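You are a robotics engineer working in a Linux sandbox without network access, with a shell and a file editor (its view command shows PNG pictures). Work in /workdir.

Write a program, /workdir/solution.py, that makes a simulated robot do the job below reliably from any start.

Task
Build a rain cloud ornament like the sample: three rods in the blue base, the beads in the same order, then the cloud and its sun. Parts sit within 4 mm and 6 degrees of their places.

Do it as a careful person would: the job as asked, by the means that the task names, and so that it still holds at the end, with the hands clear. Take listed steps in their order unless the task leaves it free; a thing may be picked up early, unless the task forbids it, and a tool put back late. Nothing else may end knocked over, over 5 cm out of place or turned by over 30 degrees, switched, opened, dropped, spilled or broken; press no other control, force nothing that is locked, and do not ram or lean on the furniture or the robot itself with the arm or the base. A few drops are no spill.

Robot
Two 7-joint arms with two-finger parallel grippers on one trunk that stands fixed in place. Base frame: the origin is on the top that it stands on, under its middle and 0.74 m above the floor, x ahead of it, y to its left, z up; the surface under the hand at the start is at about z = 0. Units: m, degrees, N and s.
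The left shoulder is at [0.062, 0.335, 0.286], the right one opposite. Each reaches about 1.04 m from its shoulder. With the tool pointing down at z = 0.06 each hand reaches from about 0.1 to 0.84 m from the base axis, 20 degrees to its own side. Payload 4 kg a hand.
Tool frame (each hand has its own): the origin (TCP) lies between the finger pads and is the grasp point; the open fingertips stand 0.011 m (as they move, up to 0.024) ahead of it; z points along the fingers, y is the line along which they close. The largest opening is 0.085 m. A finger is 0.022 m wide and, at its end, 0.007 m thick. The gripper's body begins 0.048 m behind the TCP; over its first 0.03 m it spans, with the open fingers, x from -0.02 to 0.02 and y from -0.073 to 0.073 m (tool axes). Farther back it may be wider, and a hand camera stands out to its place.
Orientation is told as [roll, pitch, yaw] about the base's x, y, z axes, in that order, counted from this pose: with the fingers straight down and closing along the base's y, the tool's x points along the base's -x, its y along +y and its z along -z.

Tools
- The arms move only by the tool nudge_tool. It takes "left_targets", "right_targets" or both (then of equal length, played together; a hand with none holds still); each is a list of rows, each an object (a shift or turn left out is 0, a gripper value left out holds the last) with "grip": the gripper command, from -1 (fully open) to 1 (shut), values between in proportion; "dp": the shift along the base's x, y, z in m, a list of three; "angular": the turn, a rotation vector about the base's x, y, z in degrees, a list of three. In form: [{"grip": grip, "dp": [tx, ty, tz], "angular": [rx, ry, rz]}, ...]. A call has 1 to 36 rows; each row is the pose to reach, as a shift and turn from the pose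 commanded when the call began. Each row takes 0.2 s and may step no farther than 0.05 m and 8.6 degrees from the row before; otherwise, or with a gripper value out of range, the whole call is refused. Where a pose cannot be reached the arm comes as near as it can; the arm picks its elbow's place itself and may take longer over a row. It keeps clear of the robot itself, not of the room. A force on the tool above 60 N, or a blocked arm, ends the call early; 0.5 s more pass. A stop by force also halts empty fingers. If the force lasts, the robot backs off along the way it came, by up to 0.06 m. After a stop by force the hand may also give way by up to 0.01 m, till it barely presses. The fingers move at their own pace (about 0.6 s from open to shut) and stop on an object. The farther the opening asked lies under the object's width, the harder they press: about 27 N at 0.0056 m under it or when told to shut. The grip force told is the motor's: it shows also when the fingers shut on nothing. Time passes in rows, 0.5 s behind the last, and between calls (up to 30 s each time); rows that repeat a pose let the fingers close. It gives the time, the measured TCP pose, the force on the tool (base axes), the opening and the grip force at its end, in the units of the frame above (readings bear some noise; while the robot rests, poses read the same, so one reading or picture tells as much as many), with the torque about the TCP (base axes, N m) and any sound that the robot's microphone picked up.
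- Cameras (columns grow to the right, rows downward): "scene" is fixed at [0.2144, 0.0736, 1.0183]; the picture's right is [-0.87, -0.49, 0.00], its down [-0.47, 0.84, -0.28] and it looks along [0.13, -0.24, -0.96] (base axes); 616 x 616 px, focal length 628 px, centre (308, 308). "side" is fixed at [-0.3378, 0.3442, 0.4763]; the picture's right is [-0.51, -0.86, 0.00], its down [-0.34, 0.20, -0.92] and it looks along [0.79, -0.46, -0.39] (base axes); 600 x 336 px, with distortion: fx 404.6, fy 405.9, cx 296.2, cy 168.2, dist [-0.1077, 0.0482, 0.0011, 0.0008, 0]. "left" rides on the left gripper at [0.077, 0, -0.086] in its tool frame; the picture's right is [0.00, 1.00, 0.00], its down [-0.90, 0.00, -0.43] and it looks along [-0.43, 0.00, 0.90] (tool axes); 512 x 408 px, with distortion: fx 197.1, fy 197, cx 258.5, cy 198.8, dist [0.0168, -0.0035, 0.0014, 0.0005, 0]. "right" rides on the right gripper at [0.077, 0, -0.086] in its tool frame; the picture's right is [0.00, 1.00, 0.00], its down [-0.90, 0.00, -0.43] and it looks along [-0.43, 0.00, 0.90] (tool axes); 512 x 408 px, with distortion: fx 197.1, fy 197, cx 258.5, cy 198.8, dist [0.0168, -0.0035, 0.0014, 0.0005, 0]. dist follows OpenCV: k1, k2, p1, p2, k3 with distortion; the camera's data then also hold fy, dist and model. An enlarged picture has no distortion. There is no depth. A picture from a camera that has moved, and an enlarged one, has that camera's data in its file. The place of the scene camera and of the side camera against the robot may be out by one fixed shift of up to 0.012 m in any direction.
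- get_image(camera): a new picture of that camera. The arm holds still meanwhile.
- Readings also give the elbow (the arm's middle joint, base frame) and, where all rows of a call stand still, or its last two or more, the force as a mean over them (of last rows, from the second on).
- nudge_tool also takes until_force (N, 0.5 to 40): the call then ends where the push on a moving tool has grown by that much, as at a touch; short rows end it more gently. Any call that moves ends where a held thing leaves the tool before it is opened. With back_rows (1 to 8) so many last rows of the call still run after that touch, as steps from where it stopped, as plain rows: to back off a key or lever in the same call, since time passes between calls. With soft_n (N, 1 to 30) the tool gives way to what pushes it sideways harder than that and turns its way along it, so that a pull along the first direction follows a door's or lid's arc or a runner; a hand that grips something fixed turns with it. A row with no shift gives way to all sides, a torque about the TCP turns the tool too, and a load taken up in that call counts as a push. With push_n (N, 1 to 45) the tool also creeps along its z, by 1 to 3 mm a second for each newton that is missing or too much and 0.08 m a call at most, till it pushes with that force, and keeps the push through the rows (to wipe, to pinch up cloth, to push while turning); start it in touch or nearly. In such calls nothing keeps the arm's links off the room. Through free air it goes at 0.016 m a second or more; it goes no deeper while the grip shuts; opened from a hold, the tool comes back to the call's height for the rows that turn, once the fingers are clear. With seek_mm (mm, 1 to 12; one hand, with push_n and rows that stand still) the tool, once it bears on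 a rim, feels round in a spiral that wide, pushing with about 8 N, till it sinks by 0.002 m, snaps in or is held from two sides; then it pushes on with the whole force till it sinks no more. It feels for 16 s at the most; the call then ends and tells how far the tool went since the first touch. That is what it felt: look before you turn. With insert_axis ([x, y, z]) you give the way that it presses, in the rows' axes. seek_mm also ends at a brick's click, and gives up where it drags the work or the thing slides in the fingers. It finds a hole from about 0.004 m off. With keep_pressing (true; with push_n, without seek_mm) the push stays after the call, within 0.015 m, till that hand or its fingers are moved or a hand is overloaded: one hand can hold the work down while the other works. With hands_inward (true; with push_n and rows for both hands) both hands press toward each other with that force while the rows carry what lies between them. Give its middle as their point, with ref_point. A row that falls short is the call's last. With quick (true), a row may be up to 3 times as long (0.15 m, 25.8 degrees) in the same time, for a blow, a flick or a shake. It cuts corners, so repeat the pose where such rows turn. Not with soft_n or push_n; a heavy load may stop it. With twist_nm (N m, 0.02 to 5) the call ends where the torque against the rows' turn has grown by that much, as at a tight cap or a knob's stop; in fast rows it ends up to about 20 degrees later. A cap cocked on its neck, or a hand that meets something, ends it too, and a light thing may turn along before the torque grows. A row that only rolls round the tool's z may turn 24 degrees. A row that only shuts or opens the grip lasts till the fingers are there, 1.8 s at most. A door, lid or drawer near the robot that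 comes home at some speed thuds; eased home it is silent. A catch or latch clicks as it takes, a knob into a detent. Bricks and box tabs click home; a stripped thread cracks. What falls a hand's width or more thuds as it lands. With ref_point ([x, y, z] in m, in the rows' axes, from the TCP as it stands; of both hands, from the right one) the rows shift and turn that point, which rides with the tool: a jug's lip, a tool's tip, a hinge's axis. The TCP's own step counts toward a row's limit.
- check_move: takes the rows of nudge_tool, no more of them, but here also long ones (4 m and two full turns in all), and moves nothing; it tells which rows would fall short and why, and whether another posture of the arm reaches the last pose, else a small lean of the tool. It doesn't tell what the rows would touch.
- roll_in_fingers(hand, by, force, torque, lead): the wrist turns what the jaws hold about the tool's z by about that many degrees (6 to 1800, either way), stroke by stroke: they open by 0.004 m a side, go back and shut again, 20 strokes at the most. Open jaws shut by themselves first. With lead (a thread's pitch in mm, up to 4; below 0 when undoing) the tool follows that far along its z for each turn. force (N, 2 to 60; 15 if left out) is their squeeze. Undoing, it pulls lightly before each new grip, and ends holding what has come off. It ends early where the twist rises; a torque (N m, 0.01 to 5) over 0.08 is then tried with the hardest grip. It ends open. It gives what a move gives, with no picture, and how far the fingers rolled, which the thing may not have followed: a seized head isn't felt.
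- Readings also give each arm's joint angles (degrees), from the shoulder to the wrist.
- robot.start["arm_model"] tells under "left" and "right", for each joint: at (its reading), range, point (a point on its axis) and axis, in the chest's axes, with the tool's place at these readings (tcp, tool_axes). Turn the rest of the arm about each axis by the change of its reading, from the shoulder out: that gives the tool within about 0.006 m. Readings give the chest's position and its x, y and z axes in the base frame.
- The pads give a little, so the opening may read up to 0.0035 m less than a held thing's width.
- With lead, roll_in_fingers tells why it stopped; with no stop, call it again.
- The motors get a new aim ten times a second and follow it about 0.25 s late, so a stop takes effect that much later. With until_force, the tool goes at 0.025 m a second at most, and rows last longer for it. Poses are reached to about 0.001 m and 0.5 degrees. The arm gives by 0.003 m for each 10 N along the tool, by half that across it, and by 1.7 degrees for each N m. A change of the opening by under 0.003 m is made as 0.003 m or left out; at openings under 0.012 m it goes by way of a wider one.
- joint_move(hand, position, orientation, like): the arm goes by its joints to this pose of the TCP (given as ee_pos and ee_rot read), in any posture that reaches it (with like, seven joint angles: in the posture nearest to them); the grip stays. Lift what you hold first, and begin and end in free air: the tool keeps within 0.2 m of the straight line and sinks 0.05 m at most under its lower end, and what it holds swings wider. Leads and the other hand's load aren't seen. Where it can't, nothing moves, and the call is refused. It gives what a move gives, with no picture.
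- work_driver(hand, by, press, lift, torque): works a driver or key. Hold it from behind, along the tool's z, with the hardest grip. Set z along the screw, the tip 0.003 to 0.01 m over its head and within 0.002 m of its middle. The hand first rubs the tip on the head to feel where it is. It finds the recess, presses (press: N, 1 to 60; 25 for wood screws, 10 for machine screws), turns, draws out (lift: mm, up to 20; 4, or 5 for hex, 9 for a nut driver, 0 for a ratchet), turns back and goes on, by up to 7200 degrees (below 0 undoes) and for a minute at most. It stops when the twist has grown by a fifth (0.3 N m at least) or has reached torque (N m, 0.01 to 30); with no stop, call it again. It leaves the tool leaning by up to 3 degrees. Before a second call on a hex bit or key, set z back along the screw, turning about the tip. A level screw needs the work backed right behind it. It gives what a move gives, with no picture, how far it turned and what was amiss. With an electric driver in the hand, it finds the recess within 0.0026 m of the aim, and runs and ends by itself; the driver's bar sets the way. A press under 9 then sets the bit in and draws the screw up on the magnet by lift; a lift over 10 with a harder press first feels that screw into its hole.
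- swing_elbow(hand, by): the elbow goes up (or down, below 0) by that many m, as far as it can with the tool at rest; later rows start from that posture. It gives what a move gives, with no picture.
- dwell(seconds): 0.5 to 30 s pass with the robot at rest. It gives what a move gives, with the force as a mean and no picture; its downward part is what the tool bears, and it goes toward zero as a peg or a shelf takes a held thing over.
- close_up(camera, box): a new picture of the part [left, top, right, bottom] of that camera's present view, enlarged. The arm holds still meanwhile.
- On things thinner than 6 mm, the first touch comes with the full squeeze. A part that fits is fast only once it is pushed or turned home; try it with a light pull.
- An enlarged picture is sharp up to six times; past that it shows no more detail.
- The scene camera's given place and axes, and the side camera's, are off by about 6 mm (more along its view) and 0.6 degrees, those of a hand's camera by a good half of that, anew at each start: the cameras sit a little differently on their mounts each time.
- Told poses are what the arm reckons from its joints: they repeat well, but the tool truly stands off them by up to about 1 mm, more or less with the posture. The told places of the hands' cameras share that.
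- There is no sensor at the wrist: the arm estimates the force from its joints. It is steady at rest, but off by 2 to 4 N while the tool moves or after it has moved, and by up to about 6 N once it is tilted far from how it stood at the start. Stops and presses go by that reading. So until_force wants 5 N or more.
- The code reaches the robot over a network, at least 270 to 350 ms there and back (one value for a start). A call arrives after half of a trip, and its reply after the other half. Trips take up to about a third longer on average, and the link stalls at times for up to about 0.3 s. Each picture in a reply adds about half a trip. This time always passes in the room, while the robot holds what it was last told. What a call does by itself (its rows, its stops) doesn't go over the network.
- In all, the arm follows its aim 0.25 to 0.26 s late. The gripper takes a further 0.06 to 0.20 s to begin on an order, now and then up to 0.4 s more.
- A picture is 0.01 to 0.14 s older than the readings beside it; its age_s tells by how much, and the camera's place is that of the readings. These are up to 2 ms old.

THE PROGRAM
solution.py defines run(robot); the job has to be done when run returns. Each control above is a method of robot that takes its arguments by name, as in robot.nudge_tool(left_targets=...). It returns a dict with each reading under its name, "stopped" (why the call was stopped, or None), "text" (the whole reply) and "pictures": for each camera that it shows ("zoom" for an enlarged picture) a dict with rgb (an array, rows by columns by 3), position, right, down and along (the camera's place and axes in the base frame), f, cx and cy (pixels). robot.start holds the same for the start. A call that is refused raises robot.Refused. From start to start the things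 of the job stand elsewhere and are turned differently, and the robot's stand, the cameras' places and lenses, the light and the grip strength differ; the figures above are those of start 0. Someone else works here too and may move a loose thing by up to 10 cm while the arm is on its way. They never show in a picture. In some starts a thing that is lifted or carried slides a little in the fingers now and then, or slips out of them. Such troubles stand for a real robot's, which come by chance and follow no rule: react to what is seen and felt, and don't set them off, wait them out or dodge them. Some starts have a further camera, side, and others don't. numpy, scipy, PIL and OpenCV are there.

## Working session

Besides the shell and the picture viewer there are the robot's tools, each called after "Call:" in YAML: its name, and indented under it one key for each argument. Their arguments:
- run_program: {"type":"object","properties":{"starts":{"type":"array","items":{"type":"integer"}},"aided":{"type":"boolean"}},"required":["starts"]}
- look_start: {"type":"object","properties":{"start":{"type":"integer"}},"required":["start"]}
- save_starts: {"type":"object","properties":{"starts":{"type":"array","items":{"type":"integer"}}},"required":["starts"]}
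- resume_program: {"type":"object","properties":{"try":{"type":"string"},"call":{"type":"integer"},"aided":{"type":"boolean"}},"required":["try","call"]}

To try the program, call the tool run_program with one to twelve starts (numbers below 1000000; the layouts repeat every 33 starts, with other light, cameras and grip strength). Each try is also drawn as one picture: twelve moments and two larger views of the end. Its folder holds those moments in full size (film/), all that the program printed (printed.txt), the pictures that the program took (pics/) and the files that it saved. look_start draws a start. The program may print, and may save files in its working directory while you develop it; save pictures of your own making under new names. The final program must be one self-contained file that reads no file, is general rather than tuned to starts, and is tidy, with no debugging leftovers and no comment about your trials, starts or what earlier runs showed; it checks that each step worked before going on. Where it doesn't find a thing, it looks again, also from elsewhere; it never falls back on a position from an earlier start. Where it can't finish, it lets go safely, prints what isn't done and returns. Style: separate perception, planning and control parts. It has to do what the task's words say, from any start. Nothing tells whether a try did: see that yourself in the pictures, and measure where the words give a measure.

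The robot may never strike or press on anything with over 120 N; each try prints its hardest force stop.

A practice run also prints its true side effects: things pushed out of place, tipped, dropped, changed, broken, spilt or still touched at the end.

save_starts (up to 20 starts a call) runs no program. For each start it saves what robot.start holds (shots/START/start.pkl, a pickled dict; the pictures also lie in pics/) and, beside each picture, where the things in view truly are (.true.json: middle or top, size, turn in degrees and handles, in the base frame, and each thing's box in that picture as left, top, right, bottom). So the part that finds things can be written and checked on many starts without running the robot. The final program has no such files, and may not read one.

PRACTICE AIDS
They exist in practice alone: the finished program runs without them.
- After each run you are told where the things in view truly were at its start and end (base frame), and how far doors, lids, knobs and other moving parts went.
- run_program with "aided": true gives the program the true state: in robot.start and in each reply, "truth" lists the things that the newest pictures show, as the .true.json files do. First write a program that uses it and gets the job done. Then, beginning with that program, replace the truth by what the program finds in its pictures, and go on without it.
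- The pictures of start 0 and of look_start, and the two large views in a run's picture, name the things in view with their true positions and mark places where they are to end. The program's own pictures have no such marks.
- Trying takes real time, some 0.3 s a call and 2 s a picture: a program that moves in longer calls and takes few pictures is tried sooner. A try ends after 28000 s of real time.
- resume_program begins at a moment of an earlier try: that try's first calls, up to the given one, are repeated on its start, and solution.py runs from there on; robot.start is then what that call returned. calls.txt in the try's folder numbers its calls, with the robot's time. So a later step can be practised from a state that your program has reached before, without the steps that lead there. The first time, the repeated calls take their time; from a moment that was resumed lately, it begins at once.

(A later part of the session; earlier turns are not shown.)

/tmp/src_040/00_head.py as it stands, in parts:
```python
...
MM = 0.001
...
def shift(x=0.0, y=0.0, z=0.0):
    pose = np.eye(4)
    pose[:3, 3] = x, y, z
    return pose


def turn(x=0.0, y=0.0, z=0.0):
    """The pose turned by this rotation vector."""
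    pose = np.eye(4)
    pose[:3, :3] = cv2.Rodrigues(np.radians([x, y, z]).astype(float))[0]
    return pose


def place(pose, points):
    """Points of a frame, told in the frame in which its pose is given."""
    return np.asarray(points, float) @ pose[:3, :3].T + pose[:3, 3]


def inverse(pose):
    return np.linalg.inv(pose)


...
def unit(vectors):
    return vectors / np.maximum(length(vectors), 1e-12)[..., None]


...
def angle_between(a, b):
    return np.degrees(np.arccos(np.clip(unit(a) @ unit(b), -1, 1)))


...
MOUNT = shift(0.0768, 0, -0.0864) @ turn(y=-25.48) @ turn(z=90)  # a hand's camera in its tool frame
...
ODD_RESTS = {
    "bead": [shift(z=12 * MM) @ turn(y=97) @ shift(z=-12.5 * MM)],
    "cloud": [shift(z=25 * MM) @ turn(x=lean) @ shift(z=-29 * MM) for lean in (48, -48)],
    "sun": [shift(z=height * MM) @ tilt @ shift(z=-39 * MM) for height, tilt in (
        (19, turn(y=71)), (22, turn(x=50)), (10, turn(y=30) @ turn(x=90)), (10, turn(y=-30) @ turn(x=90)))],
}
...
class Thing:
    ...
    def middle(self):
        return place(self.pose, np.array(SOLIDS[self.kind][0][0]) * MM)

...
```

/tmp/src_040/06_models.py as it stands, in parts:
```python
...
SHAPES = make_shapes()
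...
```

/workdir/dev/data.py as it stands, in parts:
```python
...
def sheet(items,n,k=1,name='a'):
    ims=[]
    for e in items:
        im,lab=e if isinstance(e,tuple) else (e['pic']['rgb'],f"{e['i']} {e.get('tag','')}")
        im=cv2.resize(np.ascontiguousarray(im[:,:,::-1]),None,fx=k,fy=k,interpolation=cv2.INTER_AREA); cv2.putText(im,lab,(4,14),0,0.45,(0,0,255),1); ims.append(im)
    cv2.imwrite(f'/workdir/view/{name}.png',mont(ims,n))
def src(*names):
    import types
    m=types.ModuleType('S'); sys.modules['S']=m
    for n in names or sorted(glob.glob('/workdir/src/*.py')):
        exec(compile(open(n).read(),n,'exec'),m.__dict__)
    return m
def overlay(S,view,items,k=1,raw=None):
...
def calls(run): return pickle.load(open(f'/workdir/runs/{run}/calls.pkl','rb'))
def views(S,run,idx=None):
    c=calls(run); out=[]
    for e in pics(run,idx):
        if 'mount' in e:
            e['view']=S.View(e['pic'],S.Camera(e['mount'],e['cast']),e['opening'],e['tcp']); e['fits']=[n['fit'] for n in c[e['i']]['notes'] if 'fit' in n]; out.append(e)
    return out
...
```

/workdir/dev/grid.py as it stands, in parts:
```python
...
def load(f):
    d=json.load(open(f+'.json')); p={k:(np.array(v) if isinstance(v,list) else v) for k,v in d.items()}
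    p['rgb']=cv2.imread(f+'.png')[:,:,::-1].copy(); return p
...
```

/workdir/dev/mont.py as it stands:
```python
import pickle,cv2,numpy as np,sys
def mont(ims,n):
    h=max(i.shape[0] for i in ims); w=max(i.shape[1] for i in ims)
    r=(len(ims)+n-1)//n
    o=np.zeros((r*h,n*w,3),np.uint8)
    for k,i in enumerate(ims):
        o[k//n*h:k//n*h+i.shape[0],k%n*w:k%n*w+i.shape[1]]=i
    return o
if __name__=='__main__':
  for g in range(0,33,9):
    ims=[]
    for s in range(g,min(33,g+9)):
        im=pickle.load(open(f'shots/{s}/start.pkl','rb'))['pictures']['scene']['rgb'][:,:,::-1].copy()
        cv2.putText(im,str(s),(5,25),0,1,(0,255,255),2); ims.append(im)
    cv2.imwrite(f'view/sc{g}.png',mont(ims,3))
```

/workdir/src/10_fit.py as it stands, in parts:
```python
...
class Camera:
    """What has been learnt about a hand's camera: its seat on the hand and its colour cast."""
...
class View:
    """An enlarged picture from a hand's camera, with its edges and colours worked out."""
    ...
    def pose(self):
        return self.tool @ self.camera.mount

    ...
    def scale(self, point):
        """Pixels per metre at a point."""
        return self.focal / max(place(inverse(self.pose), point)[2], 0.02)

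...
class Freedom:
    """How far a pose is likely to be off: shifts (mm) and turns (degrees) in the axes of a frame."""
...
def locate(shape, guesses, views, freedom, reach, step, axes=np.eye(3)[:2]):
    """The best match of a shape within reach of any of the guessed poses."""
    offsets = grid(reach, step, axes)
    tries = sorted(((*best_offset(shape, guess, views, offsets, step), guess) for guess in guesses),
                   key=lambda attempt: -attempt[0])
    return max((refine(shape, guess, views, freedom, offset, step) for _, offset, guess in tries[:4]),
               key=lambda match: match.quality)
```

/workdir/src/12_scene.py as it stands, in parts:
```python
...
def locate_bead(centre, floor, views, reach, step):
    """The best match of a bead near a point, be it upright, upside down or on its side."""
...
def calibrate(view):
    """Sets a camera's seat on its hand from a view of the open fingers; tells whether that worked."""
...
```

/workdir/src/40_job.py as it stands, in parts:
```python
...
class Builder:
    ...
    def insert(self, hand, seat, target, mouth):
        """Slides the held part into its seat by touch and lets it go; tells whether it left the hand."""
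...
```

```bash
cd /workdir && cat src/10_fit.py
```

```text
# ======================================================================================
# Perception
# ======================================================================================


@dataclass
class Camera:
    """What has been learnt about a hand's camera: its seat on the hand and its colour cast."""
    mount: np.ndarray
    cast: np.ndarray


def sample_at(image, pixels):
    """The image's values at pixels (rows x columns x 2); zero outside it."""
    pixels = np.clip(pixels, -9, 9999).astype(np.float32)
    return cv2.remap(image, pixels, None, cv2.INTER_LINEAR, borderMode=cv2.BORDER_CONSTANT)


def in_the_open(eye, points, balls):
    """Which points have none of the balls (x, y, z, radius) between them and an eye."""
    rays, middles = points - eye, balls[:, :3] - eye
    along = unit(rays) @ middles.T
    hit = length(middles) ** 2 - along ** 2 < balls[:, 3] ** 2
    return ~(hit & (along > 0) & (along < length(rays)[:, None])).any(axis=1)


class View:
    """An enlarged picture from a hand's camera, with its edges and colours worked out."""

    def __init__(self, picture, camera, opening, tcp):
        told = np.eye(4)
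        told[:3] = np.transpose([picture[key] for key in ("right", "down", "along", "position")])
        told[:3, :3] = Rotation.from_matrix(told[:3, :3]).as_matrix()
        self.tool, self.camera = told @ inverse(MOUNT), camera
        self.tool[:3, 3] = tcp
        self.focal, self.centre = picture["f"], np.array([picture["cx"], picture["cy"]]) - 0.5
        self.rgb = cv2.GaussianBlur(np.float32(picture["rgb"]), (0, 0), 0.9)
        self.size = np.array(self.rgb.shape[1::-1])
        self.screens = finger_balls(opening)  # what hides things from this view, in the tool frame
        self._find_edges(self.rgb)

    def _find_edges(self, image):
        """Keeps each pixel's contrast and the direction across it, the latter at twice its angle."""
        dx, dy = (cv2.Sobel(image, -1, *order, scale=1 / 8) for order in ((1, 0), (0, 1)))
        xx, yy, xy = (dx * dx).mean(axis=2), (dy * dy).mean(axis=2), (dx * dy).mean(axis=2)
        self.contrast = np.sqrt(xx + yy)
        noise = 2 * np.median(self.contrast) + 0.5
        self.grain = np.dstack([xx - yy, 2 * xy]) / (xx + yy + noise ** 2)[..., None]
        angle = np.arctan2(2 * xy, xx - yy) / 2
        across, pixels = np.dstack([np.cos(angle), np.sin(angle)]), np.dstack(np.indices(angle.shape)[::-1])
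        beside = np.maximum(sample_at(self.contrast, pixels + across), sample_at(self.contrast, pixels - across))
        self.crests = (self.contrast >= beside) & (self.contrast > noise)
        self._spread = None, None

    def spread_edges(self, blur):
        """The directions of the edges, spread over about so many pixels."""
        blur = 1.3 ** round(np.log(max(blur, 1)) / np.log(1.3))
        if self._spread[0] != blur:
            field = cv2.GaussianBlur(self.grain * self.crests[..., None], (0, 0), blur) * np.float32(2.5 * blur)
            self._spread = blur, field / np.maximum(length(field), 1)[..., None]
        return self._spread[1]

    @property
    def pose(self):
        return self.tool @ self.camera.mount

    def project(self, points):
        local = place(inverse(self.pose), points)
        return self.centre + self.focal * local[..., :2] / np.maximum(local[..., 2:], 1e-4)

    def scale(self, point):
        """Pixels per metre at a point."""
        return self.focal / max(place(inverse(self.pose), point)[2], 0.02)

    def frames(self, points, margin=4):
        pixels = self.project(points)
        return ((pixels > margin) & (pixels < self.size - 1 - margin)).all(axis=-1)

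    def shows(self, points):
        """Which points are in the picture and not hidden."""
        eye = self.camera.mount[:3, 3]
        return self.frames(points) & in_the_open(eye, place(inverse(self.tool), points), self.screens)

    def past(self, things):
        """The same view, with these things also hiding what is behind them."""
        view = copy.copy(self)
        for thing in things:
            balls = thing_balls(thing.kind, inverse(self.tool) @ thing.pose)
            near = self.frames(place(self.tool, balls[:, :3]), -0.02 * self.scale(thing.middle))
            view.screens = np.r_[view.screens, balls[near]]
        return view

    def without_edges(self, things):
        """The same view, with the edges of these things left out of its coarse searches."""
        kept = np.uint8(self.crests)
        for thing in things:
            for pixel in self.project(place(thing.pose, visible_edges(SHAPES[thing.kind], thing.pose, self)[0])):
                cv2.circle(kept, np.int32(np.rint(pixel)), int(3 * MM * self.scale(thing.middle)) + 1, 0, -1)
        view = copy.copy(self)
        view.crests, view._spread = kept > 0, (None, None)
        return view

    def by_tint(self):
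        """The same view with the edges of its yellowness, which brass has but not its gleam and shadow."""
        tones = np.log(self.rgb + 8) - np.float32(self.camera.cast)
        view = copy.copy(self)
        view._find_edges(200 * np.clip(tones[..., :2] - tones[..., 2:], 0, 0.8))
        return view

    def tones(self, points):
        """Logarithms of red, green and blue at points (rows x columns x 3), free of colour cast."""
        return np.log(sample_at(self.rgb, self.project(points)) + 8) - self.camera.cast


def visible_edges(shape, pose, view):
    """The points and directions of the edges that a view shows of a shape at a pose."""
    points, directions, one, other = shape.edges.transpose(1, 0, 2)
    sight = unit(place(inverse(pose), view.pose[:3, 3]) - points)
    facing = np.array([(one * sight).sum(axis=1), (other * sight).sum(axis=1)])
    outline = (facing.max(axis=0) > 0) & (facing.min(axis=0) <= 0)
    seen = np.flatnonzero(outline | shape.creases & (facing.min(axis=0) > 0.1))
    seen = seen[view.shows(place(pose, points[seen]))]
    corners, first, second = shape.walls.transpose(1, 0, 2)
    normals = np.cross(first, second)
    offsets = points[seen, None] - corners
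    reach = -(offsets * normals).sum(axis=2) / (sight[seen] @ normals.T + 1e-15)
    hits = offsets + reach[..., None] * sight[seen, None]
    within = [np.abs((hits * side).sum(axis=2) / length(side) ** 2 - 0.5) < 0.5 for side in (first, second)]
    seen = seen[~((reach > 0.5 * MM) & within[0] & within[1]).any(axis=1)]
    return points[seen], directions[seen]


def drawn(view, pose, points, directions):
    """Edges as a view pictures them: pixels, normals, and the normals at twice their angle."""
    pixels = view.project(place(pose, points))
    along = unit(view.project(place(pose, points + directions * 1e-4)) - pixels)
    x, y = -along[:, 1], along[:, 0]
    return pixels, np.c_[x, y], np.c_[x * x - y * y, 2 * x * y]


def nearest_edges(view, pixels, normals, doubled, reach):
    """How far along each normal the picture has a matching edge, and how clear that is (0 to 1)."""
    steps = np.arange(-np.ceil(reach) - 1, np.ceil(reach) + 2)
    line = pixels[:, None] + steps[:, None] * normals[:, None]
    contrast = sample_at(view.contrast, line)
    clear = np.clip((sample_at(view.grain, line) * doubled[:, None]).sum(axis=2) * 2 - 0.7, 0, 1)[:, 1:-1]
    before, here, after = contrast[:, :-2], contrast[:, 1:-1], contrast[:, 2:]
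    clear *= (here >= before) & (here > after)
    offsets = steps[1:-1] + np.clip(0.5 * (after - before) / np.maximum(2 * here - before - after, 1e-6), -1, 1)
    best = np.arange(len(pixels)), (clear * here ** 0.4 * np.exp(-1.5 * (offsets / reach) ** 2)).argmax(axis=1)
    return offsets[best], clear[best]


@dataclass
class Match:
    """A fitted pose, the share of the shape's edges that were found there, and how many were sought."""
    pose: np.ndarray
    quality: float = 0.0
    count: int = 0


def best_first(matches):
    """The matches that are worth a closer look."""
    return sorted((match for match in matches if match.quality > 0.42), key=lambda match: -match.quality)


@dataclass
class Freedom:
    """How far a pose is likely to be off: shifts (mm) and turns (degrees) in the axes of a frame."""
    shifts: tuple
    turns: tuple
    frame: np.ndarray = None  # without one, the base's axes at the middle of the shape


UNMOVED = Freedom((5, 5, 0.5), (0.1, 0.1, 2))
RESTING = Freedom((50, 50, 1), (0.2, 0.2, 20))
FALLEN = Freedom((50, 50, 15), (12, 12, 20))


def best_offset(shape, pose, views, offsets, step):
    """The score of the shift, among offsets about step apart, at which a shape's edges fit best."""
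    scores, count = np.zeros(len(offsets)), 0
    for view in views:
        points, directions = visible_edges(shape, pose, view)
        if len(points):
            sparse = slice(None, None, len(points) // 150 + 1)
            doubled = drawn(view, pose, points[sparse], directions[sparse])[2]
            field = view.spread_edges(0.7 * step * view.scale(pose[:3, 3]))
            found = sample_at(field, view.project(place(pose, points[sparse]) + offsets[:, None]))
            scores += (found * doubled).sum(axis=2).mean(axis=1) * len(points)
            count += len(points)
    return scores.max() / (count + 10), offsets[scores.argmax()]


def refine(shape, guess, views, freedom, offset=(0, 0, 0), slack=2 * MM):
    """Draws a shape, from a guess shifted by offset, onto the edges within slack of it."""
    frame = shift(*place(guess, shape.edges[:, 0].mean(axis=0))) if freedom.frame is None else freedom.frame
    spread = np.r_[np.multiply(freedom.shifts, MM), freedom.turns]
    change = np.r_[offset @ frame[:3, :3], 0, 0, 0] / spread
    local = inverse(frame) @ guess

    def posed(amounts):
        return frame @ shift(*(amounts * spread)[:3]) @ turn(*(amounts * spread)[3:]) @ local

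    for narrowing in (1, 1, 0.7, 0.5, 0.3, 0.15, 0, 0):
        pose, nudged = posed(change), [posed(change + nudge) for nudge in np.eye(6) * 1e-4]
        stiffness, pull, found = np.eye(6), -change, []
        for view in views:
            points, directions = visible_edges(shape, pose, view)
            if not len(points):
                continue
            scale = view.scale(place(pose, points.mean(axis=0)))
            reach = 1.5 + scale * (0.2 * MM + slack * narrowing)
            pixels, normals, doubled = drawn(view, pose, points, directions)
            misses, clear = nearest_edges(view, pixels, normals, doubled, reach)
            slopes = ((view.project([place(p, points) for p in nudged]) - pixels) * normals).sum(axis=2) / 1e-4
            weights = clear / (1 + (2.5 * misses / reach) ** 2) * min(1, 80 / len(points)) * (2 / reach)
            stiffness, pull = stiffness + (slopes * weights) @ slopes.T, pull + slopes @ (weights * misses)
            found += list(clear * np.exp(-(misses / reach * 1.3) ** 4))
        change = change + np.linalg.solve(stiffness, pull)
    return Match(posed(change), np.sum(found) / (len(found) + 5), len(found))


def grid(reach, step, axes=np.eye(3)[:2]):
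    """Offsets about step apart along some axes, out to reach (one value, or one for each axis)."""
    spans = [np.arange(-round(r / step), round(r / step) + 1) * step for r in np.broadcast_to(reach, len(axes))]
    return np.array(list(itertools.product(*spans))) @ axes


def locate(shape, guesses, views, freedom, reach, step, axes=np.eye(3)[:2]):
    """The best match of a shape within reach of any of the guessed poses."""
    offsets = grid(reach, step, axes)
    tries = sorted(((*best_offset(shape, guess, views, offsets, step), guess) for guess in guesses),
                   key=lambda attempt: -attempt[0])
    return max((refine(shape, guess, views, freedom, offset, step) for _, offset, guess in tries[:4]),
               key=lambda match: match.quality)
```

```bash
cd /workdir && grep -n "RESTS" src/*.py; sed -n 80,155p src/00_head.py; cat src/06_models.py; sed -n 265,310p src/20_planning.py; grep -n "def floor" -A10 src/12_scene.py; sed -n 1,60p dev/t_rival.py
```

```text
src/00_head.py:107:RESTS = {
src/00_head.py:114:ODD_RESTS = {
src/12_scene.py:115:             for rest in RESTS["bead"][1:] + ODD_RESTS["bead"]]
src/12_scene.py:126:    for rest in RESTS[kind] + ODD_RESTS.get(kind, []):
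src/20_planning.py:519:    poses = [spot @ turn(z=yaw) @ rest for spot in free_spots(room, arms, 3) for rest in RESTS[kind]
src/20_planning.py:520:             for yaw in range(0, 1 if rest is RESTS["bead"][0] else 360, 40)]
TOOL_DOWN = turn(y=180)
MOUNT = shift(0.0768, 0, -0.0864) @ turn(y=-25.48) @ turn(z=90)  # a hand's camera in its tool frame

# Every part's frame has its origin in the middle of its foot, z up and x along its length.
# The lettered front of the base looks along -y, and the cloud's slot is at its +x end.
BASE_SIZE = np.array([150, 72, 30]) * MM
HOLES = np.array([[-42, 0, 30], [0, 0, 30], [42, 0, 30]]) * MM
HOLE_DEPTH = 24 * MM
ROD_LENGTH = 132 * MM
BEAD_HEIGHT = 27 * MM
BEAD_BELLY = 9 * MM
POCKET_DEPTH = 16 * MM
SLOT = np.array([41.9, 0, 36.1]) * MM
SLOT_DEPTH = 14 * MM
ROD_TOP = BASE_SIZE[2] - HOLE_DEPTH + ROD_LENGTH
CLOUD_SEAT = shift(z=ROD_TOP - POCKET_DEPTH)
SUN_IN_CLOUD = shift(*SLOT) @ shift(z=-SLOT_DEPTH)
BASE_IN_SAMPLE = shift(z=40 * MM)
RODS_IN_HOLDER = [shift(x * MM, 50 * MM, 10 * MM) for x in (-55, -10, 35)]
SUN_IN_HOLDER = shift(55 * MM, 5 * MM, 10 * MM)


def bead_seat(rod, level):
    return shift(*HOLES[rod]) @ shift(z=level * BEAD_HEIGHT)


# How each part can rest on a flat surface, with its middle over the origin.
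RESTS = {
    "bead": [shift(), shift(z=10.4 * MM) @ turn(y=111) @ shift(z=-12.5 * MM)],
    "cloud": [shift()] + [shift(z=7.4 * MM) @ turn(x=face) @ shift(z=-29 * MM) for face in (90, -90)],
    "rod": [shift(z=3 * MM) @ turn(y=90) @ shift(z=-ROD_LENGTH / 2)],
    "sun": [shift(z=3 * MM) @ turn(x=90) @ shift(z=-39 * MM), shift()],
}
# A bead may also stay on its belly and a sun on its rim, and cloud and sun may lean on something.
ODD_RESTS = {
    "bead": [shift(z=12 * MM) @ turn(y=97) @ shift(z=-12.5 * MM)],
    "cloud": [shift(z=25 * MM) @ turn(x=lean) @ shift(z=-29 * MM) for lean in (48, -48)],
    "sun": [shift(z=height * MM) @ tilt @ shift(z=-39 * MM) for height, tilt in (
        (19, turn(y=71)), (22, turn(x=50)), (10, turn(y=30) @ turn(x=90)), (10, turn(y=-30) @ turn(x=90)))],
}

# Rounded boxes that enclose each kind of thing: middle, half sizes, rounding (mm).
SOLIDS = {
    "base": [((0, 0, 15), (75, 36, 15), 0)],
    "rod": [((0, 0, 66), (0, 0, 63), 3)],
    "bead": [((0, 0, 12.5), (0, 0, 3.5), 12.5)],
    "cloud": [((0, 0, 18), (72.5, 7.5, 18), 0), ((-29, 0, 45), (22, 7.5, 13), 0), ((6, 0, 41), (18, 7.5, 10), 0)],
    "sun": [((0, 0, 39), (19, 3, 19), 0), ((0, 0, 10), (7, 3, 10), 0)],
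    "holder": [((0, 0, 12.5), (85, 65, 12.5), 0), ((-10, 50, 20), (65, 12.5, 20), 0)],
    "board": [((0, 0, 6), (75, 75, 6), 0)] + [((x, y, 14), (0, 0, 4), 2.5)
                                              for x in (-48, 0, 48) for y in (-48, 0, 48)],
    "sample": [((0, 0, 20), (90, 50, 20), 0), ((0, 0, 55), (75, 36, 15), 2), ((0, 0, 157), (70, 10, 85), 6)],
}


@dataclass(eq=False)
class Thing:
    kind: str
    pose: np.ndarray
    colour: str = ""
    seat: np.ndarray = None  # its pose in the base's frame, once it is part of the ornament

    @property
    def middle(self):
        return place(self.pose, np.array(SOLIDS[self.kind][0][0]) * MM)

    @property
    def lean(self):
        return angle_between(self.pose[:3, 2], UP)

    def __str__(self):
        return f"{self.colour} {self.kind}".strip()


class Setback(Exception):
    """A step did not work out; the scene has to be looked at afresh."""


def finger_shape():
    """The pads of the wide open fingers and the ridge of the palm, in the tool frame."""
    pad = plate(np.vstack([[(-11.9, -26.1), (12.5, -26.1)], arc(3.4, 2.8, 9.1, 0, 90, 6),
                           arc(-2.8, 2.8, 9.1, 90, 180, 6)]), 5.1, 1.5)
    ridge = np.array([(10.65, y, -49.1 if y else -51.2) for y in (-14.7, -7.4, 0, 7.4, 14.7)])
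    return pad.at(shift(y=45.7 * MM)) + pad.at(shift(y=-45.7 * MM)) + wire(ridge, 1)


def make_shapes():
    corners = [(65, 26, 0), (-65, 26, 90), (-65, -26, 180), (65, -26, 270)]
    block = prism(np.vstack([arc(x, y, 10, start, start + 90, 4) for x, y, start in corners]), 0, 30, 4)
    rod = lathe([(0, 1.25), (2.7, 3), (129.3, 3), (132, 1.25)], 16, 2.5)
    rod_ends = rod.between(-1, 4 * MM) + rod.between(ROD_LENGTH - 4 * MM, 1)
    bead = lathe([(0, 8.4), (3.6, 11.1), (8.9, 12.5), (14.6, 11.8), (21.7, 8.7), (27, 5.45)], 24, 2.5)
    bead.creases &= bead.edges[:, 0, 2] > MM
    cloud = plate(np.vstack([arc(55.7, 18.05, 18.05, -90, 90, 19), arc(5.5, 30.4, 20.9, 16, 120, 12),
                             arc(-28.6, 33.85, 24.4, 31, 170, 16), arc(-55.8, 17.15, 17.15, 81, 270, 19)]), 14.7, 3)
    star = np.where(np.arange(21) % 2, 15.6, 21)[:, None] * arc(0, 0, 1, -60, 240, 21) + (0, 39)
    taper = np.array([np.c_[rectangle(-x, x, -y, y), np.full(4, z)] for x, y, z in ((6, 2, 0), (7, 3, 2.5))])
    sun = plate(np.vstack([[(7, 2.5), (7, 22.4)], star, [(-7, 22.4), (-7, 2.5)]]), 6, 1.5) + skin(taper, 1.5)
    slot = rim(rectangle(-7.2, 7.2, -3.1, 3.1), 0, 1).at(shift(*SLOT))
    return {
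        "fingers": finger_shape(),
        "base": sum((rim(circle(x, 0, 3.2, 12), 29.2, 4) for x in HOLES[:, 0] / MM), block),
        "rod": rod + rod_ends,
        "rod tip": rod.between(ROD_LENGTH - 20 * MM, 1),
        "rod ends": rod_ends,
        "bead": bead + rim(circle(0, 0, 3.5, 16), 27, 2) + rim(circle(0, 0, 3.5, 16), -1, 2).at(turn(x=180)),
        "cloud": cloud + slot,
        "sun": sun,
        "sun head": sun.between(SLOT_DEPTH + 3 * MM, 1),
        "board": prism(rectangle(-75, 75, -75, 75), 0, 12, 6),
        "holder": (prism(rectangle(-85, 85, -37.3, 65), 0, 24.8, 6) + prism(rectangle(-85, 85, -65, -52.3), 0, 24.8, 6)
                   + prism(rectangle(-75, 55, 38, 62), 24.8, 40, 4)).between(0.001, 1),
        "sample": prism(rectangle(-90, 90, -50, 50), 0, 40, 6) + (block + cloud.at(CLOUD_SEAT)).at(BASE_IN_SAMPLE),
    }


SHAPES = make_shapes()
HEADS = {"rod": "rod tip", "sun": "sun head"}  # what is looked for of a part that stands in a hole


def outline_points(kind, pose):
    return place(pose, SHAPES[kind].edges[::3, 0])
def pinch(frame, tilt, width, cost, inset, aside=0.0, grazing=False):
    """The hold from above a frame of the thing, across its y, with the camera tilted up by tilt."""
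    tool = frame @ TOOL_DOWN @ turn(y=tilt) @ shift(-aside, 0, inset - fingertip_reach(width))
    return Hold(inverse(tool), width, cost, grazing)


def low_pinch(frame, tilt, width, cost, slant, depth, aside):
    """A pinch whose lowest corner reaches depth below the frame while the tool slants so much."""
    aside *= -np.clip(slant / 25, -1, 1)
    inset = (depth - (11 * MM - abs(aside)) * abs(np.sin(np.radians(slant)))) / np.cos(np.radians(slant))
    return pinch(frame, tilt, width, cost, inset, aside, depth < 3 * MM)


def bead_holds(bead):
    belly, lean = shift(z=BEAD_BELLY), bead.lean
    if lean < 30:
        return [low_pinch(belly, tilt, 25 * MM, cost, tilt, 7.3 * MM, 2.5 * MM)
                for tilt, cost in ((12, 0), (0, 0), (-12, 0.7), (24, 1), (-24, 2), (34, 3))]
    return [low_pinch(belly, side * tilt, 25 * MM, abs(tilt - lean) / 30 + cost, side * (tilt - lean), depth, 3.5 * MM)
            for depth, cost in ((9.3 * MM, 0), (7 * MM, 3))
            for tilt in (106, 90, 78, 66, 56, 124, 143, 160, 180) if abs(tilt - lean) < 58
            for side in (1, -1)] + ball_holds(bead)


def ball_holds(bead):
    """Holds on a lying bead from any side, as on a ball; they serve to get it out of a corner."""
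    found = []
    for yaw in range(0, 360, 15):
        frame = inverse(bead.pose) @ shift(*bead.middle) @ turn(z=yaw)
        across = place(inverse(frame), SHAPES["bead"].edges[:, 0])[:, 1]
        frame = frame @ shift(y=(across.min() + across.max()) / 2)
        found += [low_pinch(frame, tilt, np.ptp(across), 4 + (np.ptp(across) / MM - 25) / 5 + abs(tilt) / 15,
                            tilt, 8.8 * MM, abs(tilt) / 10 * MM) for tilt in (0, 15, -15, 30, -30, 45)]
    return found


def cloud_holds(cloud):
    """A standing cloud is taken across its thickness, a lying one across its height: by its middle or its end."""
    if cloud.lean < 45:
        return [pinch(shift(x * MM, 0, z * MM) @ turn(z=yaw), tilt, 15 * MM, abs(x) / 25 + abs(tilt - 12) / 20, 14 * MM)
                for x, z in ((-3, 36), (-30, 40), (25, 28), (52, 26), (-55, 26))
                for tilt in (12, 0, 24, -12, 40, -30) for yaw in (180, 0)]
    return [replace(low_pinch(shift(x * MM, 0, height / 2) @ turn(x=face) @ turn(z=yaw), tilt, height,
                              abs(x) / 40 + abs(tilt) / 15 * (1 + shaky), tilt, 5.6 * MM, 0), shaky=shaky)
            for x, height, shaky in ((-21, 58.5 * MM, False), (59, 36.5 * MM, True))
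            for face in (90, -90) for yaw in (0, 180) for tilt in (0, 20, -20, 40, -40)]
270:    def floor(self, points):
271-        """The height of what a loose thing would rest on at each point."""
272-        height = np.zeros(np.shape(points)[:-1])
273-        for pose, half, rounding in thing_solids(self.all(*SUPPORTS)):
274-            if not rounding:
275-                over = (np.abs(place(inverse(pose), points))[..., :2] < half[:2]).all(axis=-1)
276-                height = np.maximum(height, over * (pose[2, 3] + half[2]))
277-        return height
278-
279-    def on_table(self, points, margin):
280-        sides = outline(self.open_points)
import sys,time,collections; sys.path.insert(0,'/workdir/dev')
from data import *
S=src(); MM=S.MM
runs=[os.path.basename(os.path.dirname(f)) for p in sys.argv[2:] for f in sorted(glob.glob(f'/workdir/runs/{p}*/calls.pkl'))]
rows=[]; rng=np.random.default_rng(0)
for run in runs:
    c=calls(run); scans=[(i,n['things']) for i,x in enumerate(c) for n in x['notes'] if 'things' in n]
    pans=[i for i,x in enumerate(c) if x['name']=='close_up' and x['args']['box'][:2]==[0,0] and i+1<len(c) and c[i+1]['name']=='close_up' and c[i+1]['args']['box'][1]==0 and c[i+1]['args']['box'][0]==240]
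    pans=pans[:30 if run.startswith('043') else 7]
    V={e['i']:e['view'] for e in views(S,run,[j for i in pans for j in (i,i+1)])}
    for i in pans:
        prev=[t for j,t in scans if j<i]
        if not prev or i not in V or i+1 not in V: continue
        things=[S.Thing(*t) for t in prev[-1]]
        for th in things:
            if th.kind not in S.Scene.PATCHES or th.seat is not None: continue
            past=[V[j].past([o for o in things if o is not th]) for j in (i,i+1)]
            d=rng.choice([-1,1])*rng.uniform(10,45)*MM
            for name,off in (('same',np.eye(4)),('x',S.shift(x=d)),('y',S.shift(y=d)),('flip',S.turn(z=180))):
                if name!='same' and (run.startswith('043') or name=='flip' and th.kind!='holder'): continue
                p=th.pose@off
                m=S.locate(S.SHAPES[th.kind],[p],past,S.Freedom((5,5,.5),(.1,.1,2)),6*MM,1.5*MM)
                if m.count<=45: break
                t=time.time()
                r=S.locate(S.SHAPES[th.kind],[p,p@S.turn(z=180)],past,S.RESTING,0.048,3*MM)
                rows.append((run,i,th.kind,name,d*1000,m.quality,m.count,r.quality,r.count,S.length((r.pose-p)[:3,3])*1000,S.length((r.pose-th.pose)[:3,3])*1000,S.length(S.turn_between(th.pose,r.pose)),time.time()-t))
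pickle.dump(rows,open(sys.argv[1],'wb'))
```

```bash
cd /workdir && cat dev/data.py; grep -n "def calibrate" -A25 src/*.py | cut -d- -f3- ; cat > dev/t_lean.py <<'E'
import sys,json,time; sys.path.insert(0,'/workdir/dev')
from data import *
import cv2
S=src(); MM=S.MM
d='/workdir/runs/058_start420/pics/'
def view(i,cam,opening=0.085):
    p=json.load(open(f'{d}{i:03d}_zoom.json')); p['rgb']=cv2.imread(f'{d}{i:03d}_zoom.png')[...,::-1]
    told=np.eye(4); told[:3]=np.transpose([p[k] for k in ("right","down","along","position")])
    return S.View(p,cam,opening,(told@S.inverse(S.MOUNT))[:3,3])
cam=S.Camera(S.MOUNT.copy(),np.zeros(3))
for i in (3,9): print('calib',S.calibrate(view(i,cam)))
ids=(396,408,421,425,460,474,401,413,437,443)
V={i:view(i,cam) for i in ids}
for i in ids: print(i,V[i].pose[:3,3].round(3))
# rough centre from the teal pixels
A=np.zeros((3,3));b=np.zeros(3)
for i in ids[:6]:
    v=V[i]; m=(v.rgb[...,1]>v.rgb[...,0]*1.6); yy,xx=np.nonzero(m)
    r=v.pose[:3,:3]@S.unit(np.r_[(np.array([xx.mean(),yy.mean()])-v.centre)/v.focal,1]); P=np.eye(3)-np.outer(r,r); A+=P; b+=P@v.pose[:3,3]
c=np.linalg.solve(A,b); print('centre',c)
guesses=[S.shift(*c)@S.turn(z=yaw)@S.turn(y=l)@S.shift(z=-12.5*MM) for l in (10,20,35,50) for yaw in range(0,360,20)]
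m=S.locate(S.SHAPES['bead'],guesses,list(V.values()),S.Freedom((50,50,50),(20,20,20)),4*MM,MM,np.eye(3))
t=S.Thing('bead',m.pose); print('free',m.quality,t.lean,t.middle*1000,m.pose[:3,2],'lowest',S.place(m.pose,S.SHAPES['bead'].edges[:,0])[:,2].min()*1000)
for i in ids:
    t0=time.time(); k=S.locate_bead(t.middle,0,[V[i]],9*MM,MM); u=S.Thing('bead',k.pose)
    print(i,round(k.quality,2),'lean',round(u.lean),'off',((u.middle-t.middle)*1000).round(1),'axis off',round(S.angle_between(k.pose[:3,2],m.pose[:3,2])),round(time.time()-t0,1),'s')
E
python dev/t_lean.py
```

```text
import pickle,glob,os,cv2,sys,numpy as np,importlib.util
sys.path.insert(0,'/workdir/dev')
from mont import mont
np.set_printoptions(precision=2,suppress=True,linewidth=200)
KN={'ornament base':'base','raindrop bead':'bead','brass rod':'rod','plywood cloud':'cloud','plywood sun':'sun','sample ornament':'sample','rod holder':'holder','bead board':'board'}
def pics(run,tags=None):
    d=f'/workdir/runs/{run}'; c=pickle.load(open(d+'/calls.pkl','rb'))
    fs=sorted((f for f in glob.glob(d+'/pics/*.png') if not os.path.basename(f).startswith('000')),key=lambda f:int(os.path.basename(f).split('_')[0]))
    extra=len(fs)-sum(len(x['reply'].get('pictures',{})) for x in c[1:])
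    out=[]; k=max(extra,0)
    for i,x in enumerate(c[1:],1):
        for name,p in x['reply'].get('pictures',{}).items():
            n={}
            for m in x['notes']: n.update(m)
            if k<len(fs) and (tags is None or n.get('tag') in tags or i in tags):
                p=dict(p,rgb=cv2.imread(fs[k])[:,:,::-1].copy()); out.append(dict(n,i=i,pic=p,truth=x['reply'].get('truth'),file=fs[k]))
            k+=1
    return out
def sheet(items,n,k=1,name='a'):
    ims=[]
    for e in items:
        im,lab=e if isinstance(e,tuple) else (e['pic']['rgb'],f"{e['i']} {e.get('tag','')}")
        im=cv2.resize(np.ascontiguousarray(im[:,:,::-1]),None,fx=k,fy=k,interpolation=cv2.INTER_AREA); cv2.putText(im,lab,(4,14),0,0.45,(0,0,255),1); ims.append(im)
    cv2.imwrite(f'/workdir/view/{name}.png',mont(ims,n))
def src(*names):
    import types
    m=types.ModuleType('S'); sys.modules['S']=m
    for n in names or sorted(glob.glob('/workdir/src/*.py')):
        exec(compile(open(n).read(),n,'exec'),m.__dict__)
    return m
def overlay(S,view,items,k=1,raw=None):
    im=cv2.resize(np.clip(view.rgb if raw is None else raw,0,255).astype(np.uint8),None,fx=k,fy=k,interpolation=cv2.INTER_CUBIC)
    for shape,pose in items:
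        p,d=S.visible_edges(shape,pose,view)
        if not len(p): continue
        px,n,db=S.drawn(view,pose,p,d); m,c=S.nearest_edges(view,px,n,db,2.5)
        for q,mm,cc in zip(px,m,c):
            cv2.circle(im,tuple(int(v) for v in ((q+.5)*k-.5)*8),8,(0,255,0) if cc>.5 and abs(mm)<1.5 else (255,0,0),-1,cv2.LINE_AA,3)
    return im
def tpose(S,t):
    c=t['centre']; return S.shift(c[0],c[1],t['foot_top_z'][0])@S.turn(z=t['yaw'])
def tru(e,kind): return [t for t in e['truth'] if KN[t['name']]==kind]
def refcam(S,s,h):
    x=pickle.load(open('/workdir/dev/mv.pkl','rb'))[s,h]; return S.Camera(S.MOUNT@S.shift(*x[:3]/1000)@S.turn(*x[3:6]),np.zeros(3))
def rect(S,view,pose,u,v,ur,vr,res,step=10,outline=None):
    U,V=np.meshgrid(np.arange(ur[0],ur[1],res),np.arange(vr[1],vr[0],-res))
    im=S.sample_at(view.rgb,view.project(S.place(pose,(U[...,None]*np.array(u)+V[...,None]*np.array(v))/1000))).astype(np.uint8); g=im.copy()
    for a in range(int(np.ceil(ur[0]/step))*step,ur[1],step):
        x=int(round((a-ur[0])/res)); cv2.line(g,(x,0),(x,9999),(0,255,0),1)
        for i in(im,g): cv2.putText(i,str(a),(x+1,10),0,0.33,(255,0,0),1)
    for a in range(int(np.ceil(vr[0]/step))*step,vr[1],step):
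        y=int(round((vr[1]-a)/res)); cv2.line(g,(0,y),(9999,y),(0,255,0),1)
        for i in(im,g): cv2.putText(i,str(a),(1,y-1),0,0.33,(255,0,0),1)
    im=cv2.addWeighted(im,0.78,g,0.22,0)
    if outline is not None:
        for p in outline: cv2.circle(im,(int((p[0]-ur[0])/res*8),int((vr[1]-p[1])/res*8)),8,(255,0,0),-1,cv2.LINE_AA,3)
    return im
def old(run,n):
    import json
    f=glob.glob(f'/workdir/runs/{run}/pics/{n:03d}_*.json')[0]; p=json.load(open(f)); p['rgb']=cv2.imread(f[:-4]+'png')[:,:,::-1].copy(); return p
def calls(run): return pickle.load(open(f'/workdir/runs/{run}/calls.pkl','rb'))
def views(S,run,idx=None):
    c=calls(run); out=[]
    for e in pics(run,idx):
        if 'mount' in e:
            e['view']=S.View(e['pic'],S.Camera(e['mount'],e['cast']),e['opening'],e['tcp']); e['fits']=[n['fit'] for n in c[e['i']]['notes'] if 'fit' in n]; out.append(e)
    return out
def show(S,run,idx,n=3,k=0.8,name='a',plain=False):
    sheet([(overlay(S,e['view'],[] if plain else [(S.SHAPES[a],b) for a,b in e['fits']],1,e['pic']['rgb']),str(e['i'])) for e in views(S,run,idx)],n,k,name)
def shows(S,pairs,n=3,k=0.8,name='a'):
    sheet([(overlay(S,e['view'],[(S.SHAPES[a],b) for a,b in e['fits']],1,e['pic']['rgb']),f"{run} {e['i']}") for run,idx in pairs for e in views(S,run,idx)],n,k,name)
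src/12_scene.py:339:def calibrate(view):
    """Sets a camera's seat on its hand from a view of the open fingers; tells whether that worked."""
    camera = view.pose
    view.screens = view.screens[:0]
    guesses = [shift(*(camera[:3, 2] * depth)) @ view.tool for depth in np.arange(-26, 27, 2) * MM]
    match = locate(SHAPES["fingers"], guesses, [view], Freedom((5, 5, 7), (0.5, 0.5, 0.5), camera),
                   0.016, 0.8 * MM, camera[:3, :2].T)
    if match.quality > 0.6:
        view.camera.mount = inverse(match.pose) @ camera
    return match.quality > 0.6
calib True
calib True
396 [ 0.46 -0.25  0.12]
408 [ 0.45 -0.22  0.16]
421 [ 0.44 -0.23  0.17]
425 [ 0.45 -0.23  0.15]
460 [ 0.48 -0.18  0.13]
474 [ 0.42 -0.2   0.19]
401 [ 0.41 -0.18  0.35]
413 [ 0.37 -0.21  0.35]
437 [ 0.51 -0.04  0.29]
443 [ 0.52 -0.33  0.29]
centre [ 0.36 -0.18  0.01]
free 0.27352043432838086 49.71424859226732 [ 366.16 -179.27    7.16] [-0.67  0.36  0.65] lowest -7.277929794683122
396 0.31 lean 109 off [-2.1 -2.1  2.8] axis off 115 0.2 s
408 0.49 lean 90 off [-1.7  1.6  4.8] axis off 40 0.2 s
421 0.41 lean 96 off [ 2.3 -1.7  3.2] axis off 46 0.2 s
425 0.36 lean 119 off [ 0.3 -2.8  2.9] axis off 168 0.2 s
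460 0.24 lean 110 off [-3.3 -0.2  2.3] axis off 61 0.2 s
474 0.63 lean 90 off [-1.5  1.   5.3] axis off 40 0.2 s
401 0.48 lean 109 off [ 4.7 -0.6  3.2] axis off 59 0.2 s
413 0.59 lean 120 off [-0.2 -0.   2.4] axis off 70 0.2 s
437 0.54 lean 95 off [-0.8 -0.2  4.7] axis off 53 0.2 s
443 0.44 lean 93 off [4.1 0.2 4.3] axis off 43 0.2 s
```

```bash
cd /workdir && cat >> dev/t_lean.py <<'E'
def rest(l):
    p=S.turn(y=l)@S.shift(z=-12.5*MM); return S.shift(z=-S.place(p,S.SHAPES['bead'].edges[:,0])[:,2].min())@p
print({l:round(rest(l)@np.r_[0,0,12.5*MM,1]@np.r_[0,0,1000,0],1) for l in (53,65,75,85,97,111)})
cam2=S.Camera(S.MOUNT.copy(),np.zeros(3))
for i in (10,18): print('calib',S.calibrate(view(i,cam2)))
items=[]
for name,cm in (('first',cam),('second',cam2)):
    W={i:view(i,cm) for i in ids}
    for l in (53,65,75,85):
        g=[S.shift(*t.middle[:2],0)@S.turn(z=y)@rest(l) for y in range(0,360,10)]
        k=S.locate(S.SHAPES['bead'],g,list(W.values()),S.Freedom((50,50,1),(4,4,20)),9*MM,MM); u=S.Thing('bead',k.pose)
        each=[S.locate(S.SHAPES['bead'],g,[W[i]],S.Freedom((50,50,1),(4,4,20)),9*MM,MM) for i in ids]
        print(name,l,'all',round(k.quality,2),round(u.lean),(u.middle*1000).round(1),'|',' '.join(f"{e.quality:.2f}/{S.Thing('bead',e.pose).lean:.0f}" for e in each))
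        if l==75 and name=='second': items=[(overlay(S,W[i],[(S.SHAPES['bead'],e.pose)]),str(i)) for i,e in zip(ids[:6],each)]
sheet(items,3,0.8)
E
python dev/t_lean.py | tail -12
```

```text
443 0.44 lean 93 off [4.1 0.2 4.3] axis off 43 0.2 s
{53: np.float64(14.2), 65: np.float64(13.6), 75: np.float64(13.0), 85: np.float64(12.6), 97: np.float64(12.0), 111: np.float64(11.7)}
calib True
calib True
first 53 all 0.29 49 [ 365.7 -178.7   13.9] | 0.51/49 0.79/49 0.47/51 0.69/50 0.71/50 0.74/48 0.69/50 0.81/48 0.71/49 0.62/52
first 65 all 0.22 66 [ 367.1 -179.5   13.9] | 0.75/51 0.62/60 0.52/64 0.51/60 0.59/55 0.71/61 0.55/58 0.60/57 0.70/61 0.51/63
first 75 all 0.21 70 [ 365.8 -178.9   11.7] | 0.34/68 0.55/77 0.50/71 0.44/74 0.31/74 0.62/82 0.45/78 0.49/77 0.60/78 0.47/75
first 85 all 0.21 81 [ 367.3 -178.9   11.8] | 0.29/82 0.59/81 0.47/82 0.39/83 0.30/85 0.62/87 0.50/89 0.54/81 0.60/79 0.43/82
second 53 all 0.47 48 [ 366.6 -177.8   13.8] | 0.79/52 0.68/48 0.78/50 0.84/47 0.80/47 0.65/50 0.80/47 0.85/48 0.75/50 0.83/48
second 65 all 0.33 62 [ 366.3 -177.6   13.3] | 0.81/53 0.56/61 0.68/64 0.55/72 0.52/60 0.69/62 0.61/55 0.63/56 0.61/56 0.68/65
second 75 all 0.34 70 [ 366.2 -177.5   13.2] | 0.58/56 0.52/79 0.55/79 0.56/73 0.47/63 0.62/83 0.54/75 0.57/76 0.64/77 0.61/75
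second 85 all 0.3 83 [ 366.  -177.4   13.2] | 0.28/81 0.46/84 0.56/84 0.50/80 0.35/79 0.63/85 0.54/81 0.54/85 0.65/79 0.53/81
```

View /workdir/view/a.png

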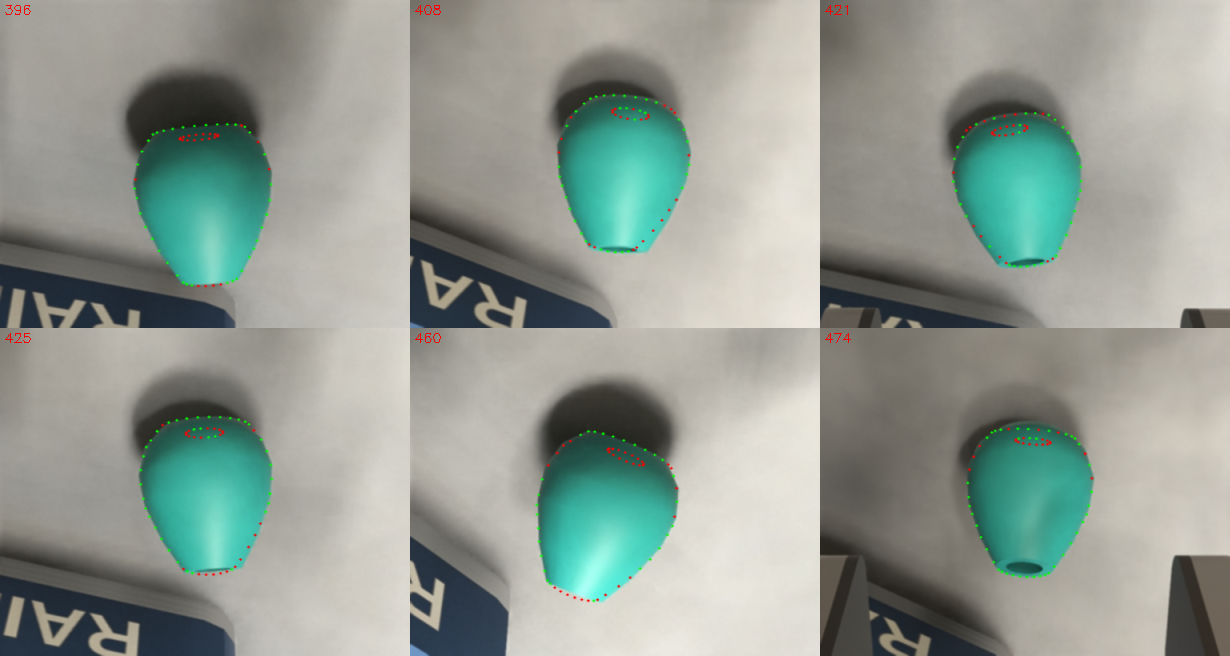

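```bash
cd /workdir && cp -r src /tmp/src_046 && python - <<'E'
p='src/00_head.py'; s=open(p).read()
s=s.replace("# A bead may also stay on its belly and a sun on its rim, and cloud and sun may lean on something.","# A bead may also stay on its belly or heel and a sun on its rim, and cloud and sun may lean on something.")
s=s.replace('''    "bead": [shift(z=12 * MM) @ turn(y=97) @ shift(z=-12.5 * MM)],
    "cloud": [shift(z=25''','''    "bead": [shift(z=height * MM) @ turn(y=lean) @ shift(z=-12.5 * MM) for height, lean in ((12, 97), (14, 48))],
    "cloud": [shift(z=25''')
open(p,'w').write(s)
E
diff -r src /tmp/src_046; grep -n "def plan_transfer" -A48 src/20_planning.py | cut -d- -f2- | grep -v '# DEV'; nproc
cat > dev/t_heel.py <<'E'
import sys; sys.path.insert(0,'/workdir/dev')
from data import *
from multiprocessing import Pool
cv2.setNumThreads(1)
S=src(); MM=S.MM
def one(run):
    c=calls(run); idx=[i for i,x in enumerate(c) if any(n.get('fit',('',))[0]=='bead' and 'prior' not in n for n in x['notes'])]
    rows=[]
    for e in views(S,run,idx):
        for kind,pose in e['fits']:
            t=S.Thing('bead',pose)
            if kind!='bead' or t.middle[2]>0.035: continue
            floor=0.012 if t.middle[2]>0.019 else 0
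            full=S.ODD_RESTS['bead']; S.ODD_RESTS['bead']=full[:1]
            a=S.locate_bead(t.middle,floor,[e['view']],6*MM,MM); S.ODD_RESTS['bead']=full
            b=S.locate_bead(t.middle,floor,[e['view']],6*MM,MM)
            rows.append((run,e['i'],a.quality,S.Thing('bead',a.pose).lean,b.quality,S.Thing('bead',b.pose).lean,e['view'].scale(t.middle)/1000,a.pose,b.pose))
    return rows
runs=[os.path.basename(os.path.dirname(f)) for p in sys.argv[1:] for f in sorted(glob.glob(f'/workdir/runs/{p}*/calls.pkl'))]
with Pool(os.cpu_count()) as P: rows=sum(P.map(one,runs,1),[])
pickle.dump(rows,open('/tmp/heel.pkl','wb'))
print(len(runs),'runs',len(rows),'fits; accepted before',sum(r[2]>.58 for r in rows),'after',sum(r[4]>.58 for r in rows))
for r in rows:
    if abs(r[3]-r[5])>10 and r[4]>0.5: print(r[0],r[1],*[round(x,2) for x in r[2:7]])
E
time OMP_NUM_THREADS=1 OPENBLAS_NUM_THREADS=1 timeout 500 python dev/t_heel.py 057
```

```text
diff -r src/00_head.py /tmp/src_046/00_head.py
113c113
< # A bead may also stay on its belly or heel and a sun on its rim, and cloud and sun may lean on something.
---
> # A bead may also stay on its belly and a sun on its rim, and cloud and sun may lean on something.
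115c115
<     "bead": [shift(z=height * MM) @ turn(y=lean) @ shift(z=-12.5 * MM) for height, lean in ((12, 97), (14, 48))],
---
>     "bead": [shift(z=12 * MM) @ turn(y=97) @ shift(z=-12.5 * MM)],
414:def plan_transfer(arm, room, thing, goals, posture, step=15, worst_hold=np.inf, misses=()):
    """The best way for an arm to take a thing so that it can bring it to a goal, or None."""
    best, turns = None, likenesses(thing.kind, step)
    if thing.kind == "rod":
        turns = np.r_[turns, shift(z=ROD_LENGTH) @ turn(x=180) @ turns]
    for hold in holds(thing):
        if hold.cost > worst_hold or best and hold.cost > best.cost - 1:
            break
        if hold.shaky and any(goal.exact for goal in goals):
            continue
        tools = thing.pose @ turns @ inverse(hold.pose)
        cant, picks = np.abs(tools[:, 2, 1]), []
        for spare, penalty in ((16 * MM, 0), (9 * MM, 0.7), (4 * MM, 2.5)):
            opening = min(hold.width + spare, WIDE_OPEN)
            costs = penalty + descent_costs(Space(arm, hand_balls(opening), room), tools, PICK_RISE, posture)
            costs += np.where(cant < 0.6, 6 * cant, np.inf) + repetition(tools, misses)
            picks.append((costs.min(), opening, tools[costs.argmin()]))
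        pick_cost, opening, pick = min(picks, key=lambda option: option[0])
        if np.isfinite(pick_cost):
            cost = hold.cost + pick_cost + plan_put(arm, room, hold.pose, hold.width, goals, arm.joints(pick)[0])[0]
            if cost < (best.cost if best else np.inf):
                best = Transfer(cost, thing, hold, opening, pick)
    return best


def ways_out(room, thing):
    """Unbarred level shifts for a thing, with costs: it should gain room, and go along its face if that slopes."""
    balls, found = thing_balls(thing.kind, thing.pose), []
    face = thing.pose[:3, 1] * (thing.kind in ("cloud", "sun"))
    above = thing.middle + np.outer((0.01, 0.05, 0.1), UP)[:, None]
    for yaw in np.arange(0, 360, 22.5) + bearing(face):
        way = 0.06 * turn(z=yaw)[:3, 0]
        gaps = room.all_gaps(balls[:, :3] + np.linspace(0, way, 13)[:, None], balls[:, 3])
        gain = np.mean(room.gaps(above + way, 0.0) - room.gaps(above, 0.0))
        if gain > -2 * MM and (gaps > np.minimum(gaps[:, :1], 4 * MM) - 2 * MM).all():
            found.append((6 - gain / 0.01 + 15 * abs(face @ unit(way)), way))
    return found


def plan_stroke(arm, room, thing, ways, posture, misses):
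    """The cost, first tool pose and shift of the best stroke of the shut fingertips on top of a thing."""
    top = shift(*thing.middle) @ shift(z=thing_balls(thing.kind, thing.pose)[0, 3])
    forms = [(0, aside) for aside in (0, 9, -9)] + [(tilt, -11 * np.sign(tilt)) for tilt in (15, -15, 30, -30, 45)]
    touches = [pinch(top @ turn(z=yaw), tilt, 0.0, abs(tilt) / 20 + abs(aside) / 20, 0.0, aside * MM)
               for yaw in range(0, 360, 15) for tilt, aside in forms]
    tools, space = inverse([touch.pose for touch in touches]), Space(arm, hand_balls(0.0), room)
    first = descent_costs(space, tools, PICK_RISE, posture) + repetition(tools, misses) + [t.cost for t in touches]
    best = np.inf, None, None
    for cost, way in ways:
2
12 runs 620 fits; accepted before 363 after 365
057_start1006 23 0.68 0.05 0.82 45.2 2.91
057_start1006 38 0.61 96.21 0.78 47.29 0.65
057_start1011 42 0.61 111.94 0.65 46.56 0.82
057_start1011 189 0.53 0.12 0.6 46.56 1.43
057_start1058 40 0.48 96.12 0.53 51.17 0.68
057_start1058 44 0.57 0.15 0.62 48.65 0.7
057_start1059 282 0.63 93.57 0.65 47.63 1.8
057_start1088 33 0.69 97.0 0.78 47.99 0.71
057_start1088 39 0.62 0.62 0.82 47.62 0.84
057_start1154 35 0.74 97.28 0.77 48.1 0.72
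057_start1154 41 0.71 0.42 0.84 47.7 0.85
057_start1194 44 0.31 97.39 0.53 51.05 2.23
057_start408 45 0.6 97.94 0.64 52.29 0.73
real	1m31.080s
user	2m45.440s
sys	0m2.355s
```

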